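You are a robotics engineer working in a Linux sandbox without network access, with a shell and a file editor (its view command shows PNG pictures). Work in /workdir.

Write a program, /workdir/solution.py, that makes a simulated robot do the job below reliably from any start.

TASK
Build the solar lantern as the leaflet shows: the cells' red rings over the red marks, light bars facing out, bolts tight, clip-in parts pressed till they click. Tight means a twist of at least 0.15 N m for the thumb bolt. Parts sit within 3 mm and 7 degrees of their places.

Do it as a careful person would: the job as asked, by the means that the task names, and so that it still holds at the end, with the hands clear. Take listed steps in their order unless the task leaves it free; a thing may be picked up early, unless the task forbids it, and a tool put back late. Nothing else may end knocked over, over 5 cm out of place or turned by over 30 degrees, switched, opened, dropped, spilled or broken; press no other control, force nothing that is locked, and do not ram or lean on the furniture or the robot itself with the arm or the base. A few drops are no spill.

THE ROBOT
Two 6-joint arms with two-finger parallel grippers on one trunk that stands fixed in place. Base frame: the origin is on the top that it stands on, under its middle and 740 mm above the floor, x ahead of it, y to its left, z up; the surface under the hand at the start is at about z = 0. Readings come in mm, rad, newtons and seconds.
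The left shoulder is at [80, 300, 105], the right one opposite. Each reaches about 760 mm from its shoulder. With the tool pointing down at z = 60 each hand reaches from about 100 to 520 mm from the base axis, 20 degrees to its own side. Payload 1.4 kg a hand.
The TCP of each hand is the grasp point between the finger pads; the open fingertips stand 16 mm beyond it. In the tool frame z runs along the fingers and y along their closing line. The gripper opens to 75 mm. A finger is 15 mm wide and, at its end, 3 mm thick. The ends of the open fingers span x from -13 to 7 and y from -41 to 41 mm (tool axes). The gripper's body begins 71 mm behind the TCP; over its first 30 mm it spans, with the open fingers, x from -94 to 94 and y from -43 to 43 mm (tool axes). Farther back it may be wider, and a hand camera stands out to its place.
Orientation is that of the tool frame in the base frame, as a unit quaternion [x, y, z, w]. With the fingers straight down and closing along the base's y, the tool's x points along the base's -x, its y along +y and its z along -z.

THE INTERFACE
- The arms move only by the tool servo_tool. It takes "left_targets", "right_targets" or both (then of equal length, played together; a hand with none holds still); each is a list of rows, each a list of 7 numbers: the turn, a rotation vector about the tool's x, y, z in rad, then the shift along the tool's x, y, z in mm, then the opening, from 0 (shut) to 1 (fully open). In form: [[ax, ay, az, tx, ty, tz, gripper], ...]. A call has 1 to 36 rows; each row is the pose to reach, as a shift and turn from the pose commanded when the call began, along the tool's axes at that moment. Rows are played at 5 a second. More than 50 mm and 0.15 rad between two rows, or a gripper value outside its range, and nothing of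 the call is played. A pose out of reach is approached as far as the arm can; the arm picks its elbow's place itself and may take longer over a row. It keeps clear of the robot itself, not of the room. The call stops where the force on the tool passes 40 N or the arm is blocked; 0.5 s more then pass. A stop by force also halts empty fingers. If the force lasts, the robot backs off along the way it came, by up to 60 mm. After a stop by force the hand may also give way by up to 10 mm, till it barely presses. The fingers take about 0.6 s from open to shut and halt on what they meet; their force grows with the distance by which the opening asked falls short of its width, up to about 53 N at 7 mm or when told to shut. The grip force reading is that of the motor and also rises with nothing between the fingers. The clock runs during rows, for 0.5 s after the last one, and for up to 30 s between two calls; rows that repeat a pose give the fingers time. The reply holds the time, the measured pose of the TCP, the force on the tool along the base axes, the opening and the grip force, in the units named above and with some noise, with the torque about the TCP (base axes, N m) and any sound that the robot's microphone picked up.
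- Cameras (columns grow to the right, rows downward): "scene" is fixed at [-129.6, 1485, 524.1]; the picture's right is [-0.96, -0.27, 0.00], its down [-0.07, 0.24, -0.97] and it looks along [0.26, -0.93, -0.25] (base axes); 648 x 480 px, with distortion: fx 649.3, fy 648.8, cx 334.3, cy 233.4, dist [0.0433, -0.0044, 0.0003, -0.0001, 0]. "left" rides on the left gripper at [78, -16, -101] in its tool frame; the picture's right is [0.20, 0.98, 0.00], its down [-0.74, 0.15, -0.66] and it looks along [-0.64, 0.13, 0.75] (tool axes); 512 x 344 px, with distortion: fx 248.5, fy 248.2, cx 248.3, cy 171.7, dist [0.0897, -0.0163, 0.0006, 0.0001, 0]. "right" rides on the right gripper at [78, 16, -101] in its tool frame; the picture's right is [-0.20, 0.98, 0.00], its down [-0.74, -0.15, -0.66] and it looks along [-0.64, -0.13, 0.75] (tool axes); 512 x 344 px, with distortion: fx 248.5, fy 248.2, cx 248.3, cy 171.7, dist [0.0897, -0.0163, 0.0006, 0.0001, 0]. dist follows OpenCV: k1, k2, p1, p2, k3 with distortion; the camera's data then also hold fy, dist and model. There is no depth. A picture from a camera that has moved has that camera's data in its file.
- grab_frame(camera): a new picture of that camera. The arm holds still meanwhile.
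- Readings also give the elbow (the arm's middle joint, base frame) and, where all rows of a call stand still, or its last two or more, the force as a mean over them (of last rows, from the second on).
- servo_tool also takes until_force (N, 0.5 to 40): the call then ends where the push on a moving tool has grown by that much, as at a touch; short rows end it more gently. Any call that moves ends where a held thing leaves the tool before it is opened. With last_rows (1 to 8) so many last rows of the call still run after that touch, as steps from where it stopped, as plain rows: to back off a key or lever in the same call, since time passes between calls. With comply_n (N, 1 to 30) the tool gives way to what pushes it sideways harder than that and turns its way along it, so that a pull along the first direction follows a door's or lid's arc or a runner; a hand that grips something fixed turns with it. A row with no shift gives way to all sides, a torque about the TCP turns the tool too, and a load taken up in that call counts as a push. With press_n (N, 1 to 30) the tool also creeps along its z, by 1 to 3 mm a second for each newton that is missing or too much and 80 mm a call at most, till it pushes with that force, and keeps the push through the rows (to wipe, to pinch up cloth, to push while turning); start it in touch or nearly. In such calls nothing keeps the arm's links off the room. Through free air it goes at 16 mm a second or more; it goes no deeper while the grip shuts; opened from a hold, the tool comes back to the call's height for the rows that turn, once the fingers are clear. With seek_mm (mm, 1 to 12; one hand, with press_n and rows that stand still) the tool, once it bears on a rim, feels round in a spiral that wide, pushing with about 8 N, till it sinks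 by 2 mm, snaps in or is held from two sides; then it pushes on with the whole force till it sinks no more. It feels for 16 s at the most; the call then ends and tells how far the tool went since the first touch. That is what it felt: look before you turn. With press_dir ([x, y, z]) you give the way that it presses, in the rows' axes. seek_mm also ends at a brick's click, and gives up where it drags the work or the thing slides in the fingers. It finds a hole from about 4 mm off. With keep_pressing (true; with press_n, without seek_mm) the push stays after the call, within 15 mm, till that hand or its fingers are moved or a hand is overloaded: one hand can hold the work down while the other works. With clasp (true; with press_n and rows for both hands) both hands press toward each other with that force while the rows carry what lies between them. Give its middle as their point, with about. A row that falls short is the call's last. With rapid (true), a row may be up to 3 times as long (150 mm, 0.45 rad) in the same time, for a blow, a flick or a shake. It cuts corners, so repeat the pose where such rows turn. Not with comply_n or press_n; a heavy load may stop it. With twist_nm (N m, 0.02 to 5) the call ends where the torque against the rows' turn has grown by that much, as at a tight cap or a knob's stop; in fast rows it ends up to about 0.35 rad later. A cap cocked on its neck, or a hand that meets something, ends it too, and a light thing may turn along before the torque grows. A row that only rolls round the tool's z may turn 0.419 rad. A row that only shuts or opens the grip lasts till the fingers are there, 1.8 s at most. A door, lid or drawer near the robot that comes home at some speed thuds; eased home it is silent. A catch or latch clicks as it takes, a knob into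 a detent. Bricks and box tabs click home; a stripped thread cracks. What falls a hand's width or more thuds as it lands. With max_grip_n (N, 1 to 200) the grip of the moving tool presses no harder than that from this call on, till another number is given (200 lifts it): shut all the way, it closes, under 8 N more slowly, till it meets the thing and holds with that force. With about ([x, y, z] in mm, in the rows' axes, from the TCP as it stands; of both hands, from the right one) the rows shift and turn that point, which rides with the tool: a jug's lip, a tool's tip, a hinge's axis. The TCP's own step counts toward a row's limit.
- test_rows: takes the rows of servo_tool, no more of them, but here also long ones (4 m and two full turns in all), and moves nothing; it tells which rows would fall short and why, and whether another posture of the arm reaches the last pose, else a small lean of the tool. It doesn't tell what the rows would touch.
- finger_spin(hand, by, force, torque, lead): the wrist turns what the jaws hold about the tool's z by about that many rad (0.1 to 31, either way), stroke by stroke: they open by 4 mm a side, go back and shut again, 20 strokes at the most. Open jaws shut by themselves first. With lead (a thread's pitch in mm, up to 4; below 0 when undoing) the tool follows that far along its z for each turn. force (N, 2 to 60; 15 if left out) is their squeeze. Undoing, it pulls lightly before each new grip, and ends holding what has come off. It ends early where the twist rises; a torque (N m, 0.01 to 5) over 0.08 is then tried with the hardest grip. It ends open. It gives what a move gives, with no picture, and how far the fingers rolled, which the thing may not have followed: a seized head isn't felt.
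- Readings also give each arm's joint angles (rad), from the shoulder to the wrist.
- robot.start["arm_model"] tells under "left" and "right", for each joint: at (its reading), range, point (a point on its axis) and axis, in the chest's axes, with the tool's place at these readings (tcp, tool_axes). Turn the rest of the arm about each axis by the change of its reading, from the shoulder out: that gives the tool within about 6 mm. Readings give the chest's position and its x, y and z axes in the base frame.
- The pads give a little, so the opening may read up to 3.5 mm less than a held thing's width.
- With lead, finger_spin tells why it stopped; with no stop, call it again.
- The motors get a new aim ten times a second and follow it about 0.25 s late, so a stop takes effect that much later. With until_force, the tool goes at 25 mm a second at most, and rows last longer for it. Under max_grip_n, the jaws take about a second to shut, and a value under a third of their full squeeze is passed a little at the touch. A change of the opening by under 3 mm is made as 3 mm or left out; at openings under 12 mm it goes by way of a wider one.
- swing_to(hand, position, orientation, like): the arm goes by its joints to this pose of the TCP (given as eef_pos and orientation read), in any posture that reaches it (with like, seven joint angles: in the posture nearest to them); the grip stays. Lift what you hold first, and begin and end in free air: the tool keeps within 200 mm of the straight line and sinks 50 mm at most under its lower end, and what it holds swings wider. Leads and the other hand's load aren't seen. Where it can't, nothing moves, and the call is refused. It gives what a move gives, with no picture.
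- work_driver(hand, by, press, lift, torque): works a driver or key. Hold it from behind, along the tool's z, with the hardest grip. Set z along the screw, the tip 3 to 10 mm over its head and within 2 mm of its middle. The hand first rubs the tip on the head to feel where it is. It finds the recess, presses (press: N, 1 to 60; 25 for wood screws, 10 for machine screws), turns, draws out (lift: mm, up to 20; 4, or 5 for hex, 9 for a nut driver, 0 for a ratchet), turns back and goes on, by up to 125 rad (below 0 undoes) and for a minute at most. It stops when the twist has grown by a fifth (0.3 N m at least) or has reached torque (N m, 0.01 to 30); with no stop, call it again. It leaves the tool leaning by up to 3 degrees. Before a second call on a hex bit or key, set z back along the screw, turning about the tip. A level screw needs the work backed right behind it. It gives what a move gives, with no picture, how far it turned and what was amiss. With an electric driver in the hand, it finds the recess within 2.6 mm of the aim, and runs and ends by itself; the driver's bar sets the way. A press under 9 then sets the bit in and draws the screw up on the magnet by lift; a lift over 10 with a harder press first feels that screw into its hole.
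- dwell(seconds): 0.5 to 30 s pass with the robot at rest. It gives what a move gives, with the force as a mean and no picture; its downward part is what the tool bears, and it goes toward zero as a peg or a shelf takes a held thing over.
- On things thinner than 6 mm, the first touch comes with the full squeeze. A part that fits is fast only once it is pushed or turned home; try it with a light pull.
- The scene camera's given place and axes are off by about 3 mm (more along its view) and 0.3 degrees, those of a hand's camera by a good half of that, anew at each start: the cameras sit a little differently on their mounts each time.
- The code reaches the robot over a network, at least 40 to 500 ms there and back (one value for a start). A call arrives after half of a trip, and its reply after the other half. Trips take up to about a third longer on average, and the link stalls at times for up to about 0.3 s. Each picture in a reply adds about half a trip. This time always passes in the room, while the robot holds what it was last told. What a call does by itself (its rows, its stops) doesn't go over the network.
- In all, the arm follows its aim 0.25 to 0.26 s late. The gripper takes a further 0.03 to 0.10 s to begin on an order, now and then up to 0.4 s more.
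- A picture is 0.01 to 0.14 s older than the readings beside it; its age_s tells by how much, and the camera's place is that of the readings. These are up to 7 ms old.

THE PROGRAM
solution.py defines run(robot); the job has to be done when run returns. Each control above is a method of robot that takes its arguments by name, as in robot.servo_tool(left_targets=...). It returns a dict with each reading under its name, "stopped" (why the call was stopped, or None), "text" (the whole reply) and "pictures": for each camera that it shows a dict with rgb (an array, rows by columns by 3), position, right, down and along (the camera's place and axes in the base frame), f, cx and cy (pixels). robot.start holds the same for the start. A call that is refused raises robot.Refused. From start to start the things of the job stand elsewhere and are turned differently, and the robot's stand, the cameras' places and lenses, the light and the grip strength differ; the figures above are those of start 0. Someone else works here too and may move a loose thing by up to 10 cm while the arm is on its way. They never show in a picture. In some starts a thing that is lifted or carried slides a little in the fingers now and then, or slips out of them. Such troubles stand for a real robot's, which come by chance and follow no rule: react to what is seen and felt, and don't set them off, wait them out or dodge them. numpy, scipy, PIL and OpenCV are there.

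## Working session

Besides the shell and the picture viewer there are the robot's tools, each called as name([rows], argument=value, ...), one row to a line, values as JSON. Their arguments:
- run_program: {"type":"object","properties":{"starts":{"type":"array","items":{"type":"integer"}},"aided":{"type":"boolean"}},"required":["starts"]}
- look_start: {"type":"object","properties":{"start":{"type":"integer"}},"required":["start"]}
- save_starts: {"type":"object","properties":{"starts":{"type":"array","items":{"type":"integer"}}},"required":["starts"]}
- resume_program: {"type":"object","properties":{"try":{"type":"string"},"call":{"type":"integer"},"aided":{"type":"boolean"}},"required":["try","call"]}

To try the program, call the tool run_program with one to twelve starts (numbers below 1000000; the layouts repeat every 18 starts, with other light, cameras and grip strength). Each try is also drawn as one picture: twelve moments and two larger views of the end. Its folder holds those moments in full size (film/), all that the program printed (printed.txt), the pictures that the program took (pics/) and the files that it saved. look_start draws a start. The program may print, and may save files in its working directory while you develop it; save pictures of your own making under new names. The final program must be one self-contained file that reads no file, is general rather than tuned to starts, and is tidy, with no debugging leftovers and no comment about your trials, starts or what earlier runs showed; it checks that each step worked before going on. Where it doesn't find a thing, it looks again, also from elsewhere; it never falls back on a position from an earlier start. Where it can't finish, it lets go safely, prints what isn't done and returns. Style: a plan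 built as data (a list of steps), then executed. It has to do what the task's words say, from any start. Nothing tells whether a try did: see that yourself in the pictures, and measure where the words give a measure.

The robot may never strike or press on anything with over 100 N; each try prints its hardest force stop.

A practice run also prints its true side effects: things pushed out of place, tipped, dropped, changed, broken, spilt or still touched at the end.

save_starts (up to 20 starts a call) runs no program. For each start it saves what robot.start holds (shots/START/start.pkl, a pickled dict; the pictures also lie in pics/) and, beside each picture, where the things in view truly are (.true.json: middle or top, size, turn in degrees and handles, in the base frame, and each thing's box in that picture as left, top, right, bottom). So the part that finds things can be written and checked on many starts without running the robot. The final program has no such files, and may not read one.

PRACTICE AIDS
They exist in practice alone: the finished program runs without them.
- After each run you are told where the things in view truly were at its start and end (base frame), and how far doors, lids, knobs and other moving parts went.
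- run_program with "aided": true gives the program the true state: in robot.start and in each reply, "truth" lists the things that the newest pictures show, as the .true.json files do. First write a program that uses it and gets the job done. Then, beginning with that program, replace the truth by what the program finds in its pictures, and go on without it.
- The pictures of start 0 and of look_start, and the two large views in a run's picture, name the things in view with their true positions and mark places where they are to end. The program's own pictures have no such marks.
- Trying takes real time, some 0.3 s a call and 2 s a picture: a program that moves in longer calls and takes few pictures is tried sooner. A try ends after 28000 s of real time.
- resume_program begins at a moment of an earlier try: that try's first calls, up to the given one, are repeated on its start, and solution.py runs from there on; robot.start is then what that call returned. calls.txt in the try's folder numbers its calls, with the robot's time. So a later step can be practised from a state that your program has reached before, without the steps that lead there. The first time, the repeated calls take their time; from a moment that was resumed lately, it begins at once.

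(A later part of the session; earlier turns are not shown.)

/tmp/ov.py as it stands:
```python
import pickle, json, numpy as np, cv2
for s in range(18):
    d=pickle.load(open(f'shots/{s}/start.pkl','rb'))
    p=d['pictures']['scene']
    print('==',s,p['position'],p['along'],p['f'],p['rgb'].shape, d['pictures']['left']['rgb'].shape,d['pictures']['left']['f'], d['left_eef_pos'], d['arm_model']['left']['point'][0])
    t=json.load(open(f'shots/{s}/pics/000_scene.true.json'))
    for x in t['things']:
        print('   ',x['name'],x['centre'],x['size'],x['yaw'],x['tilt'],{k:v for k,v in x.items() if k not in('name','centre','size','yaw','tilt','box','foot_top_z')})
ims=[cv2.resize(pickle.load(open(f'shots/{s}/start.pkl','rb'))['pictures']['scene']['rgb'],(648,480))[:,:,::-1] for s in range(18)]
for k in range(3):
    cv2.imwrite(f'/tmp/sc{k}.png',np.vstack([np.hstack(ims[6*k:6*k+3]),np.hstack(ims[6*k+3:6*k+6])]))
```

```bash
cd /workdir; cat src/35_parts.py src/80_plan.py; cat dev/ov.py dev/raw.py | head -120
```

```text
# ---------------------------------------------------------------- the kit

def plate(paint, height, holes, *fittings):
    """The foot, deck or roof. Its edges are bevelled, so that its outline lies a little inside its size."""
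    return Shape(Prism(paint, 139.4, 55.4, 0.55, height - 0.55, 12.1, holes=holes), *fittings, bevel=0.55)


def foot_shape(marks=()):
    """The foot; marks are the x and y of its red marks."""
    pockets = [Prism('black', 67.6, 19.1, 5.7, 20, x=CELL_X, y=y, light=0.75) for y in CELL_YS]
    pockets.append(Prism('black', 23.6, 41.6, 12.2, 20, x=38, light=0.85))
    return plate(
        'black', 15, pockets,
        *[rod('brass', 11, 14.4, 20, x=x, holes=[rod('dark', 6, 10, 25, x=x)]) for x in BOLT_XS],
        *[Prism('steel', 1, 8, 5.7, 15.2, x=CELL_X + end, y=y) for y in CELL_YS for end in (-33.5, 33.5)],
        *[Prism('red', 13.5, 16.3, 1, 5.9, x=x, y=y) for x, y in marks])


def deck_shape():
    holes = [Prism('grey', 5.8, 13.4, 13.5, 30, x=-38, light=0.4), rod('dark', 7.4, -1, 30, x=38)]
    holes += [rod('green', 5.8, -1, 30, x=x, light=0.25) for x in BOLT_XS]
    return plate(
        'green', 20.4, holes,
        rod('white', 42.3, 19.8, 24.7), Prism('brass', 9.7, 9.7, 24.7, 39),
        *[rod('green', 19, 19.8, 28.1, x=x, holes=[rod('green', 14.6, 10, 40, x=x, light=0.6)]) for x in BOLT_XS])


def core_shape():
    slots = [Prism('alloy', 18.4, 5.6, 0, 38, y=11.9, frame=rot_z(side),
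                   holes=[Prism('alloy', 15.1, 3.9, 2, 39, y=11.05, frame=rot_z(side), light=0.8),
                          Prism('alloy', 8.7, 6, 2, 39, y=15, frame=rot_z(side), light=0.8)])
             for side in range(0, 360, 90)]
    return Shape(Prism('alloy', 18.3, 18.3, 0, 38, holes=[Prism('dark', 10.3, 10.3, -1, 39, light=3)]), *slots)


def roof_shape():
    holes = [Prism('green', 67.4, 45.1, 14.4, 20, light=0.85)]
    holes += [rod('green', 7.7, -1, 20, x=x, light=0.25) for x in (-42, 42)]
    holes += [rod('green', 6, -1, 20, x=x, light=0.25) for x in BOLT_XS]
    return plate('green', 16, holes, *[Prism('copper', 6.5, 8.5, 13, 14.5, x=x) for x in (-22, 22)])


def handle_shape():
    flat = rot_x(90)
    gaps = [Prism('yellow', 71.6, 50.3, -20, 20, 2, y=5.15, frame=flat), Prism('yellow', 120, 30, -30, 0)]
    return Shape(Prism('yellow', 94.4, 59.8, -6.1, 6.1, 8.2, y=9.9, frame=flat, holes=gaps),
                 *[rod('yellow', 7, -7.6, 0, x=x) for x in (-42, 42)])


def tray_shape():
    holes = [Prism('dark', 67.8, 18.7, 7, 20, x=-52.3, y=y, light=3) for y in (-44.6, -8.4)]
    holes += [rod('dark', 7.8, 3, 20, x=x, y=38.5, light=3) for x in (2.3, 86.3)]
    holes.append(Prism('dark', 6, 13.5, 3, 20, x=72.5, y=-31.8, light=3))
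    return Shape(Prism('tray', 192.6, 128.5, 0, 12.6, 4, holes=holes),
                 Prism('tray', 14, 14, 12.6, 20.3, x=24, y=-32), Prism('tray', 40, 24, 12.6, 19.9, x=-52.3, y=38.4))


CELL_X, CELL_YS, MARK_OFFSET, BOLT_XS = -10.2, (-11.1, 11.1), 24.6, (-60, 60)
SHAPES = {
    'foot': foot_shape(),
    'cell': Shape(rod('purple', 18.4, -32.5, 32.5, frame=rot_y(90)), rod('red', 18.5, 18.2, 27, frame=rot_y(90))),
    'board': Shape(Prism('blue', 22, 40, 0, 2), Prism('steel', 13, 13, 2, 10, light=1.15), rod('steel', 5.9, 10, 34),
                   *[Prism('black', 7, 7, 2, 3.3, x=-4 * side, y=13 * side) for side in (-1, 1)]),
    'deck': deck_shape(),
    'stopper': Shape(Prism('red', 11.6, 19.8, 6, 13.8), Prism('red', 5.6, 12.8, 0, 6)),
    'knob': Shape(rod('black', 15.4, 0, 15)),
    'core': core_shape(),
    'bar': Shape(Prism('steel', 12, 3, 0, 52), Prism('amber', 7.2, 0.2, 3, 48.3, y=-1.5)),
    'globe': Shape(rod('glass', 49.2, 0, 74, holes=[rod('glass', 43.4, -1, 75)])),
    'disc': Shape(rod('steel', 49, 9, 17), rod('steel', 38, 0, 9)),
    'pillar': Shape(rod('yellow', 14, 0, 88, holes=[rod('yellow', 6, -1, 90, light=0.3)])),
    'roof': roof_shape(),
    'bolt': Shape(rod('black', 22, 127.8, 140), rod('shank', 5, 0, 127.8)),
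    'panel': Shape(Prism('navy', 66, 44, 0, 3.8)),
    'handle': handle_shape(),
    'tray': tray_shape(),
    'bar rack': Shape(Prism('grey', 170.4, 44, 0, 17.6, 3)),
    'pillar rack': Shape(Prism('grey', 192.6, 56, 0, 31.6, 3)),
}

SEATS = {  # where the parts are kept in their holders
    'tray': [('cell', shift(-52.3, -44.8, 16.4)), ('cell', shift(-52.3, -8.6, 16.4) @ rot_z(180)),
             ('board', shift(24, -32, 20.4)), ('panel', shift(-52.3, 38.4, 20))],
    'bar rack': [('bar', shift(x, 0, 3)) for x in (-63, -21, 21, 63)],
    'pillar rack': [('pillar', shift(-75, 0, 10)), ('pillar', shift(-27, 0, 10)),
                    ('bolt', shift(24, 0, 4)), ('bolt', shift(76, 0, 4))],
}
SPARE_SEATS = {'handle': shift(44.3, 38.5, 12.6), 'stopper': shift(72.5, -31.8, 6.8)}  # in the tray
FACES = {'bar': -EY, 'panel': EZ}  # the telling side of flat parts
UPRIGHT, OVER, ON_SIDE, ON_END = np.eye(4), rot_x(180), rot_x(90), rot_y(90)

# How a kind is found: its telling colour, the place and area (mm2) of that colour, in how many turns about z
# it looks the same (0: it is round), and the ways in which it can lie on the bench, the usual one first.
Looks = namedtuple('Looks', 'paint spot area turns rests')
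LOOKS = {
    'deck': Looks('green', (0, 0, 15), 6500, 1, [UPRIGHT, OVER]),
    'foot': Looks('black', (0, 0, 12), 6500, 1, [UPRIGHT]),
    'roof': Looks('green', (0, 0, 12), 7000, 2, [UPRIGHT, OVER]),
    'tray': Looks('purple', (-52.3, -26.7, 18), 900, 1, [UPRIGHT]),
    'pillar rack': Looks('yellow', (-51, 0, 65), 750, 1, [UPRIGHT]),
    'bar rack': Looks('grey', (0, 0, 14), 6000, 1, [UPRIGHT]),
    'handle': Looks('yellow', (0, 0, 26), 2000, 2, [ON_SIDE]),
    'disc': Looks('grey', (0, 0, 16), 1500, 0, [UPRIGHT, OVER]),
    'globe': Looks('glass', (0, 0, 37), 2500, 0, [UPRIGHT, ON_END]),
    'core': Looks('grey', (0, 0, 28), 350, 4, [UPRIGHT, ON_END]),
    'stopper': Looks('red', (0, 0, 8), 300, 2, [ON_END, OVER, UPRIGHT, ON_SIDE]),
    'knob': Looks('black', (0, 0, 8), 260, 0, [UPRIGHT, ON_END]),
    'cell': Looks('purple', (-7, 0, 0), 900, 1, [UPRIGHT]),
    'board': Looks('blue', (0, 0, 2), 400, 2, [UPRIGHT]),
    'bar': Looks('yellow', (0, 0, 26), 300, 1, [rot_x(-90), ON_SIDE]),
    'pillar': Looks('yellow', (0, 0, 44), 1100, 0, [ON_END, UPRIGHT]),
    'bolt': Looks('black', (0, 0, 134), 330, 0, [rot_y(86.3)]),
    'panel': Looks('navy', (0, 0, 3), 2200, 2, [UPRIGHT]),
}
# ---------------------------------------------------------------- the plan

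# seat: the part's pose in the foot's frame. entry, clip: the heights over the seat at which it first meets what takes it
# and at which its clip stops it. drop: how far over the seat it may be let go. press: the push that sends it home, in N.
Step = namedtuple('Step', 'name kind host seat entry clip drop press')
# twist: in N m, with room for the joints' friction.
Tighten = namedtuple('Tighten', 'name host twist')
PLAN = [
    Step('first cell', 'cell', 'foot', shift(CELL_X, CELL_YS[0], 14.7), 9, 5, 3, 16),
    Step('second cell', 'cell', 'foot', shift(CELL_X, CELL_YS[1], 14.7), 9, 5, 3, 16),
    Step('dimmer board', 'board', 'foot', shift(38, 0, 12.2), 3, 0, 1, 8),
    Step('deck', 'deck', 'foot', shift(0, 0, 15), 31, 0, 0, 8),
    Step('port stopper', 'stopper', 'deck', shift(-38, 0, 29.6), 5.8, 2.3, 0, 22),
    Step('dimmer knob', 'knob', 'deck', shift(38, 0, 36.5), 9.7, 2, 0, 22),
    Step('lamp core', 'core', 'deck', shift(0, 0, 39.7), 14.3, 0, 0, 8),
    *[Step(f'light bar {k + 1}', 'bar', 'lamp core', rot_z(90 * k) @ shift(0, -11.05, 44), 33.7, 0, 22, 0) for k in range(4)],
    Step('globe', 'globe', 'deck', shift(0, 0, 35.4), 60.6, 0, 0, 0),
    Step('mirror disc', 'disc', 'globe', shift(0, 0, 100.4), 9, 0, 4, 0),
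    *[Step(f'pillar {k + 1}', 'pillar', 'deck', shift(x, 0, 35.4), 7.7, 0, 0, 0) for k, x in enumerate(BOLT_XS)],
    Step('roof', 'roof', 'deck', shift(0, 0, 117.5), 6, 0, 0, 8),
    *[Step(f'thumb bolt {k + 1}', 'bolt', 'roof', shift(x, 0, 12), 121.5, 0, 0, 0) for k, x in enumerate(BOLT_XS)],
    *[Tighten(f'tightening thumb bolt {k}', f'thumb bolt {k}', 0.3) for k in (1, 2)],
    Step('solar panel', 'panel', 'roof', shift(0, 0, 131.9), 1.6, 1, 5, 22),
    Step('handle', 'handle', 'roof', shift(0, 0, 133.5), 7.6, 2, 3, 22),
]
# usage: ov.py run:start first last [cols] [size] [plain|full]
exec(open('/workdir/dev/ds.py').read())
a,b=int(sys.argv[2]),int(sys.argv[3]); cols=int(sys.argv[4]) if len(sys.argv)>4 else 5; S=int(sys.argv[5]) if len(sys.argv)>5 else 340
opt=' '.join(sys.argv[6:]); ims=[]
for f in sorted(glob.glob(rundir(sys.argv[1])+'/ov/*.pkl')):
    name=f.split('/')[-1][:-4]
    if not a<=int(name[:4])<=b: continue
    s=Shot(f); ks=[i for i,t in enumerate(s.d['things']) if t[2] and i!=s.k]+[s.k]
    Ps=[P for k in ks if k is not None for P in [Outline(s.picture,s.cam,s.scene(k),3.0).pixels] if len(P)]
    P=Ps[-1] if Ps else np.array([[0,0],[511,343.]])
    c=(P.min(0)+P.max(0))/2; h=max((P.max(0)-P.min(0)).max()/2+25,55)
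    if 'full' in opt: c=np.array([256,172.]); h=256
    z=S/(2*h); M=np.array([[-z,0,S/2+z*c[0]],[0,-z,S/2+z*c[1]]])
    im=cv2.warpAffine((255*(s.picture.rgb[...,::-1]/255)**(1/1.3)).astype(np.uint8),M,(S,S),flags=cv2.INTER_CUBIC)
    for k,Q in enumerate(Ps if 'plain' not in opt else []):
        for p in Q@M[:,:2].T+M[:,2]: cv2.circle(im,tuple(int(v) for v in np.rint(p*16)),10,(255,0,255) if k==len(Ps)-1 else (255,255,0),-1,cv2.LINE_AA,4)
    cv2.putText(im,name,(4,14),0,0.5,(0,255,255),1); ims.append(im)
sheet(ims,cols)
exec(open('/workdir/dev/ds.py').read())
ims=[]
for n,im in rawpics(sys.argv[1],int(sys.argv[2]),int(sys.argv[3])):
    z=float(sys.argv[5]) if len(sys.argv)>5 else 1; im=cv2.resize((255*(im/255)**(1/1.3)).astype(np.uint8),None,fx=z,fy=z,interpolation=cv2.INTER_CUBIC); cv2.putText(im,str(n),(4,14),0,0.5,(0,255,255),1); ims.append(im)
sheet(ims,int(sys.argv[4]) if len(sys.argv)>4 else 3)
```

```bash
cd /workdir; cat src/55_eyes.py
```

```text
# ---------------------------------------------------------------- seeing

BENCH_AREA = np.array([(-50, -520), (660, 760)])
GAUGE_SLACK = spread_of(0.25, 0.25, 0.4, 0, 0, 0)


def level_doubt(place, across, height, tilt, heading):
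    """A covariance in a thing's own axes from deviations along and about the bench's axes."""
    back = adjoint(pose(place[:3, :3].T))
    return back @ spread_of(across, across, height, tilt, tilt, heading) @ back.T


class Thing(Frame):
    def __init__(self, belief, kind):
        super().__init__(belief, None, np.eye(4), np.zeros((6, 6)))
        self.kind, self.shape, self.looks = kind, SHAPES[kind], LOOKS[kind]
        self.known = self.built = self.sought = False
        self.last_seen = None
        self.homes, self.tried = [], []
        self.lead = 0.0  # how much the pictures favour this way round over the other

    def middle(self):
        return apply(self.pose(), self.shape.middle)

    def facing(self):
        return self.pose()[:3, :3] @ FACES[self.kind] if self.kind in FACES else None

    def edge_on(self, eye):
        return self.kind in FACES and abs(self.facing() @ unit(eye - self.middle())) < 0.3

    def has_paint(self, paint):
        nearest = np.argmin([[norm(tint(solid.colour) - tint(np.array(colour))) for colour in PALETTE.values()]
                             for solid in self.shape.solids], 1)
        return list(PALETTE).index(paint) in nearest

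    def lay(self, place, across, heading, propped=False):
        """Puts the thing flat on the bench, or else propped up by something."""
        self.put(None, place, level_doubt(place, across, *((11, 17) if propped else (0.1, 0.12)), heading))
        self.known = True

    def lose(self):
        self.put(None, self.pose(), np.zeros((6, 6)))
        self.known = self.built = self.sought = False
        self.last_seen, self.lead = self.middle(), 0.0


def hand_shapes(tool, width):
    return [(FINGERS[0], tool @ shift(y=-width / 2)), (FINGERS[1], tool @ shift(y=width / 2)), (RAIL, tool)]


class View:
    """A hand camera's picture, with the state of the arms."""

    def __init__(self, arm, data):
        self.arm, self.picture, self.width, self.joints = arm, Picture(data), arm.width, arm.joints
        self.other_arm = arm.other.balls(arm.other.joints, arm.other.width)
        self.other_hand = hand_shapes(arm.other.hand.pose(), arm.other.width)
        for shape, place in hand_shapes(np.eye(4), self.width):
            self.picture.hidden |= self.picture.silhouette(shape, inv(arm.camera.local) @ place, 2)

    def camera(self):
        self.arm.settle(self.joints)
        return self.arm.camera.pose()

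    def scene(self, thing, things):
        """What the camera has before it, with the given thing first."""
        others = [(other.shape, other.pose()) for other in things if other.known and other is not thing]
        return [(thing.shape, thing.pose())] + others + hand_shapes(self.arm.hand.pose(), self.width) + self.other_hand

    def in_sight(self, points, border):
        ahead = apply(inv(self.camera()), points)
        pixels = self.picture.project(ahead)
        return self.picture.shows(pixels, border) & ~self.picture.at(self.picture.hidden, pixels) & (ahead[:, 2] > 0.5 * norm(ahead))

    def shows(self, points, scene, border=4):
        """Which points are in the picture with nothing of a scene before them."""
        eye = self.camera()[:3, 3]
        return self.in_sight(points, border) & (trace(scene, eye, unit(points - eye))[0] > norm(points - eye) - 4)

    def share_in_sight(self, shape, place):
        return self.in_sight(apply(place, shape.skin), 4).mean()


class Eyes:
    def __init__(self, belief, things):
        self.belief, self.things = belief, things
        self.dice = np.random.default_rng(1)

    def gauge(self, arm, rgb, width, reaches):
        """Finds how a camera sits on its hand by the fingers' outline in its picture."""
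        image = cv2.GaussianBlur(np.asarray(rgb, np.float32), (0, 0), 1.0)
        lines = [(np.linspace(a, b, count + 2)[1:-1] + EY * width / 2) * (1, side, 1) for side in (1, -1)
                 for a, b, count in zip(FINGER_EDGE, FINGER_EDGE[1:], (2, 8, 14))]
        points, tangents = np.vstack(lines), np.vstack([np.gradient(line, axis=0) for line in lines])
        given = mount = arm.camera.local
        prior = np.linalg.inv(self.belief.doubt(arm.camera, arm.hand))
        for reach in reaches:
            ahead = apply(inv(mount), points)
            pixels = arm.lens.project(ahead)
            normals = unit(arm.lens.project(ahead + 0.01 * tangents @ mount[:3, :3]) - pixels)[:, ::-1] * (1, -1)
            line = pixels[:, None] + np.arange(-reach, reach + 0.1, TAP)[:, None] * normals[:, None]
            slopes = norm(np.gradient(lookup(image, line, cv2.INTER_CUBIC), axis=1))
            misses = peak_at(slopes, slopes[:, 1:-1].argmax(1) + 1) * TAP - reach
            pull = np.einsum('pak,pk->pa', arm.lens.project(ahead[:, None] - 0.01 * np.eye(3)) - pixels[:, None], normals) * 100
            jacobian = np.c_[pull, np.cross(ahead, pull)]
            weights = 3 / (1 + (4 * misses / reach) ** 2) ** 2
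            information, pull = (jacobian.T * weights) @ jacobian, jacobian.T @ (weights * misses)
            seen = mount @ step_of(np.linalg.solve(information + 1e-3 * prior, pull))
            mount = mount @ step_of(np.linalg.solve(information + prior, pull + prior @ twist_of(inv(mount) @ given)))
        self.belief.learn(arm.camera, arm.hand, seen, information @ np.linalg.inv(np.eye(6) + GAUGE_SLACK @ information))

    def fit(self, view, thing, doubt=None):
        """Fits a thing near its believed place. Gives the fit and a score from 0 to 1; None if it is out of sight."""
        camera = view.camera()
        scene = view.scene(thing, self.things)
        doubt = self.belief.doubt(thing, view.arm.camera) if doubt is None else doubt
        outline = Outline(view.picture, camera, scene, 3.0)
        if len(outline) < 10:
            return None, None
        twist, _ = rough_fit(outline, inv(camera) @ thing.pose(), doubt + self.slack(thing, camera, 1.5), self.dice)
        loose = 9 * doubt + self.slack(thing, camera, 8)
        fit = fine_fit(view.picture, camera, scene, thing.pose() @ step_of(twist), loose)
        if fit is None:
            return None, None
        scene[0] = thing.shape, fit.place
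        shades = (1,) if thing.parent is None else (1, 0.7, 0.45)
        return fit, np.sqrt(fit.edges * likeness(view.picture, camera, scene, shades))

    @staticmethod
    def slack(thing, camera, scale=1.0, depth=1.0):
        """The least doubt that one picture leaves about a thing."""
        toward = apply(inv(thing.pose()), camera[:3, 3]) - thing.shape.middle
        span, along = norm(toward), unit(toward)
        sways = np.cross(np.cross(np.eye(3)[:, None], thing.shape.skin - thing.shape.middle), along).reshape(3, -1)
        floor = spread_of(*[0.0006 * span] * 3, 0.12, 0.12, 0.12)
        floor[3:, 3:] += (0.00042 * span) ** 2 * len(thing.shape.skin) * np.linalg.inv(sways @ sways.T)
        floor[:3, :3] += np.outer(along, along) * (depth * span * (0.002 + 0.0003 * span / thing.shape.reach)) ** 2
        centre = adjoint(shift(*thing.shape.middle))
        return scale ** 2 * centre @ floor @ centre.T

    def accept(self, view, thing, fit, shaken=None):
        """Believes in a fit. If it comes as a surprise, the thing has moved, by no more than shaken allows."""
        camera = view.camera()
        slack = self.slack(thing, camera, 3, 2) if thing.parent is view.arm.hand else self.slack(thing, camera)
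        information = fit.information @ np.linalg.inv(np.eye(6) + slack @ fit.information)
        miss, doubt = twist_of(inv(thing.pose()) @ fit.place), self.belief.doubt(thing, view.arm.camera)

        def surprise(spread):
            return miss @ np.linalg.solve(np.eye(6) + information @ spread, information @ miss)

        if shaken is not None and surprise(doubt) > 30:
            if surprise(doubt + shaken) > 60 or fit.edges * fit.count < 13:
                return False
            thing.loosen(shaken)
        self.belief.learn(thing, view.arm.camera, inv(camera) @ fit.place, information)
        return True

    def observe(self, view, thing, least=0.5, shaken=None):
        """Takes in what a picture shows of a thing. Gives the score, or None if the thing is out of sight."""
        if view.share_in_sight(thing.shape, thing.pose()) < 0.15 or thing.edge_on(view.camera()[:3, 3]):
            return None
        fit, score = self.fit(view, thing)
        if shaken is not None and fit and score < 0.6:
            other_fit, other_score = self.fit(view, thing, self.belief.doubt(thing, view.arm.camera) + shaken)
            if other_fit and other_score > score + 0.08:
                fit, score = other_fit, other_score
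        if fit and score >= least and not self.accept(view, thing, fit, shaken):
            return least - 0.05
        return score

    def seeds(self, view, thing, height, propped):
        """Patches of a thing's telling colour that no known thing explains: (merit, view, point)."""
        picture, camera, looks = view.picture, view.camera(), thing.looks
        mask = picture.painted(looks.paint) & ~picture.hidden
        for other in self.things:
            if other.known and (other.has_paint(looks.paint) or not (propped or other.kind == 'handle')):
                mask &= ~picture.silhouette(other.shape, inv(camera) @ other.pose(), 2)
        mask = cv2.morphologyEx(mask.astype(np.uint8), cv2.MORPH_CLOSE, np.ones((3, 3)))
        _, _, stats, centres = cv2.connectedComponentsWithStats(cv2.morphologyEx(mask, cv2.MORPH_OPEN, np.ones((2, 2))))
        if len(centres) < 2:
            return []
        ahead = picture.rays(centres[1:])
        rays = ahead @ camera[:3, :3].T
        span = (camera[2, 3] - height) / np.maximum(-rays[:, 2], 0.01)
        points = camera[:3, 3] + rays * span[:, None]
        areas = stats[1:, cv2.CC_STAT_AREA] * (span / picture.focal[0]) ** 2 * ahead[:, 2] ** 3
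        misfit = np.abs(np.log(areas / looks.area))
        valid = (misfit < 1.3) & (span < 620) & ((points[:, :2] > BENCH_AREA[0]) & (points[:, :2] < BENCH_AREA[1])).all(1)
        seeds, own, bench = [], picture.painted(looks.paint), picture.painted('table')
        for k in np.flatnonzero(valid):
            left, top, width, depth = stats[k + 1, :4] + (-5, -5, 10, 10)
            around = np.s_[max(top, 0):top + depth, max(left, 0):left + width]
            on_bench = bench[around].sum() / max(1, (~own[around]).sum())
            seeds.append((2 * on_bench - misfit[k] - span[k] / 300, view, points[k]))
        return seeds

    def guess(self, view, thing, rest, point, propped):
        """Tries a thing in every heading with its telling colour at a point. Gives the best (score, fit)."""
        camera, looks = view.camera(), thing.looks
        upright = rest[2, 2] ** 2 > 0.9
        circle = 360 if not upright else 360 // looks.turns if looks.turns else 1
        trials = []
        for heading in range(0, circle, 30):
            place = rot_z(heading) @ rest
            place[:2, 3] = point[:2] - apply(place, looks.spot)[:2]
            thing.lay(place, 100, 12 if circle > 1 else 0.1, propped)
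            doubt = self.belief.doubt(thing, view.arm.camera)
            ray = unit(apply(inv(place), camera[:3, 3]) - looks.spot)
            bearing = (np.eye(3) - np.outer(ray, ray)) @ adjoint(inv(shift(*looks.spot)))[:3]
            noise = np.eye(3) * (2 + 0.15 * thing.shape.reach) ** 2
            doubt -= doubt @ bearing.T @ np.linalg.solve(bearing @ doubt @ bearing.T + noise, bearing @ doubt)
            outline = Outline(view.picture, camera, view.scene(thing, ()), 4.0)
            if len(outline) >= 8:
                twist, merit = rough_fit(outline, inv(camera) @ place, doubt, self.dice)
                trials.append((merit, place, twist, doubt))
        best = 0.0, None, None
        for _, place, twist, doubt in sorted(trials, key=lambda trial: -trial[0])[:3]:
            thing.local = place @ step_of(twist)
            fit, score = self.fit(view, thing, 0.06 * doubt)
            if fit and score > best[0] and view.share_in_sight(thing.shape, fit.place) > 0.55:
                best = score, fit, place
        thing.known = False
        return best

    def has_room(self, thing):
        """Whether a thing can be where it is believed to be, not sunk in the bench or in another thing."""
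        skin = apply(thing.pose(), thing.shape.skin)
        depths = [other.shape.distance(apply(inv(other.pose()), skin)) for other in self.things
                  if other.known and other is not thing]
        return np.mean(np.min([skin[:, 2] + 4] + depths, 0) < -1) < 0.12

    def adopt(self, views, view, thing, fit, place, propped):
        """Believes in a fit, and gives the thing's scores in the other pictures that show it."""
        guess = rot_z(yaw_of(fit.place @ inv(place))) @ place
        guess[:2, 3] = fit.place[:2, 3]
        thing.lay(fit.place if propped else guess, 60, 20, propped)
        self.accept(view, thing, fit)
        scores = []
        for other in views:
            span = norm(other.camera()[:3, 3] - thing.middle())
            if other is not view and span < 520 and other.share_in_sight(thing.shape, thing.pose()) > 0.6:
                scores.append(self.observe(other, thing))
        return [score for score in scores if score is not None]

    def find(self, views, thing, rests, anyhow):
        """Looks in the pictures for a thing that lies on the bench in one of some ways, or anyhow near those."""
        thing.known = False
        best, before = (0.58, None, None), self.belief.save()
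        for propped in (False, True) if anyhow else (False,):
            lays = [shift(z=thing.shape.floor(rest) + 10 * propped) @ rest for rest in rests]
            seeds = [(*seed, lay) for lay in lays for view in views
                     for seed in self.seeds(view, thing, apply(lay, thing.looks.spot)[2], propped)]
            tried = []
            for _, view, point, lay in sorted(seeds, key=lambda seed: -seed[0]):
                repeats = sum(norm(point - other) < 25 for other, way in tried if way is lay)
                if best[0] > 0.7 + 0.04 * anyhow and (propped or repeats or norm(point - best[2]) > 25):
                    continue
                if repeats >= 2 or len(tried) >= (4 if propped else 14) * len(rests):
                    continue
                tried.append((point, lay))
                score, fit, place = self.guess(view, thing, lay, point, propped)
                scores = [score] + (self.adopt(views, view, thing, fit, place, propped) if score > 0.58 else [])
                merit = (sum(scores) + 0.3) / (len(scores) + 0.6) - 0.04 * propped - 0.02 * (lay is not lays[0])
                if merit > best[0] and self.has_room(thing):
                    best = merit, self.belief.save(), point
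                self.belief.restore(before)
        if best[1]:
            self.belief.restore(best[1])
        return thing.known

    def prefer(self, views, thing, options):
        """Picks the (shape, turn) that the pictures show among look-alikes. Gives its number and its lead."""
        errors = np.zeros(len(options))
        for view in self.best_views(views, thing, 3):
            fit, score = self.fit(view, thing)
            if not fit or score < 0.4:
                continue
            picture, camera, others = view.picture, view.camera(), view.scene(thing, self.things)[1:]
            pixels = pixels_around(picture, thing.shape, inv(camera) @ fit.place, 5000)
            tints = np.array([tint(expected_colours(picture, camera, [(shape, fit.place @ way)] + others, pixels)[0])
                              for shape, way in options])
            telling = norm(tints - tints.mean(0)).max(0) > 0.07
            misses = norm(tints - picture.at(picture.tints, pixels))[:, telling]
            errors += np.minimum(misses, 0.8).sum(1) / (telling.sum() + 10)
        order = np.argsort(errors)
        return order[0], errors[order[1]] - errors[order[0]]

    def port_lead(self, view, deck):
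        """How much a picture favours the deck's lying as believed: the port is wider than the hole at its other end."""
        fit, score = self.fit(view, deck)
        if not fit or score < 0.4:
            return 0.0
        camera, lead = view.camera(), 0.0
        scene = [(deck.shape, fit.place)] + view.scene(deck, self.things)[1:]
        for end in (-1, 1):
            points = apply(fit.place, np.array([(38 * end + x, y, 20.5) for y in (-5.2, 5.2, -9.5, 9.5) for x in (-1.2, 0, 1.2)]))
            toward = camera[:3, 3] - points.mean(0)
            if view.shows(points, scene).all() and unit(toward) @ fit.place[:3, 2] > 0.45:
                pixels = view.picture.project(apply(inv(camera), points))
                inside, beside = np.log(lookup(view.picture.rgb, pixels.reshape(2, -1, 2)) + 32)
                lead -= end * np.clip(norm(inside - beside).mean() - 0.25, -0.25, 0.25) * min(1, 200 / norm(toward))
        return lead

    @staticmethod
    def best_views(views, thing, count):
        shares = [(view.share_in_sight(thing.shape, thing.pose()), view) for view in views]
        shares = [(norm(view.camera()[:3, 3] - thing.middle()) / share, view) for share, view in shares
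                  if share > 0.5 and not thing.edge_on(view.camera()[:3, 3])]
        return [view for span, view in sorted(shares, key=lambda pair: pair[0])[:count] if span < 600]
```

```bash
cd /workdir; python3 dev/ov.py 35:45 200 290 6 300; ls runs/035_start45/ov | sed -n 60,130p | tr '\n' ' '
```

```text
0287_r_1.pkl 0288_l_0.pkl 0302_r_1.pkl 0303_l_0.pkl 0317_r_1.pkl 0318_l_0.pkl 0332_r_1.pkl 0333_l_0.pkl 0346_l_0.pkl 0352_l_0.pkl 0354_l_0.pkl 0361_l_0.pkl 0364_r_1.pkl 0365_l_0.pkl 0369_r_1.pkl 0370_l_0.pkl 0372_r_1.pkl 0373_l_0.pkl 0376_l_0.pkl 0382_l_0.pkl 0384_l_0.pkl 0393_l_0.pkl 0396_r_1.pkl 0397_l_0.pkl 0400_l_0.pkl 0406_l_0.pkl 0408_l_0.pkl 0414_l_0.pkl 0417_r_1.pkl 0418_l_0.pkl 0420_r_1.pkl 0421_l_0.pkl 0423_r_1.pkl 0424_l_0.pkl 0426_r_1.pkl 0427_l_0.pkl 0443_r_1.pkl 0444_l_0.pkl 0458_r_1.pkl 0459_l_0.pkl 0473_r_1.pkl 0474_l_0.pkl 0488_l_0.pkl 0494_l_0.pkl 0496_l_0.pkl 0504_l_0.pkl 0507_r_1.pkl 0508_l_0.pkl 0510_r_1.pkl 0511_l_0.pkl 0513_r_1.pkl 0514_l_0.pkl 0530_r_1.pkl 0531_l_0.pkl 0545_r_1.pkl 0546_l_0.pkl 0560_r_1.pkl 0561_l_0.pkl 0575_l_0.pkl 0581_l_0.pkl 0583_l_0.pkl 0591_l_0.pkl 0594_r_1.pkl 0595_l_0.pkl 0597_r_1.pkl 0598_l_0.pkl 0600_r_1.pkl 0601_l_0.pkl 0603_r_1.pkl 0604_l_0.pkl 0619_r_1.pkl 
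```

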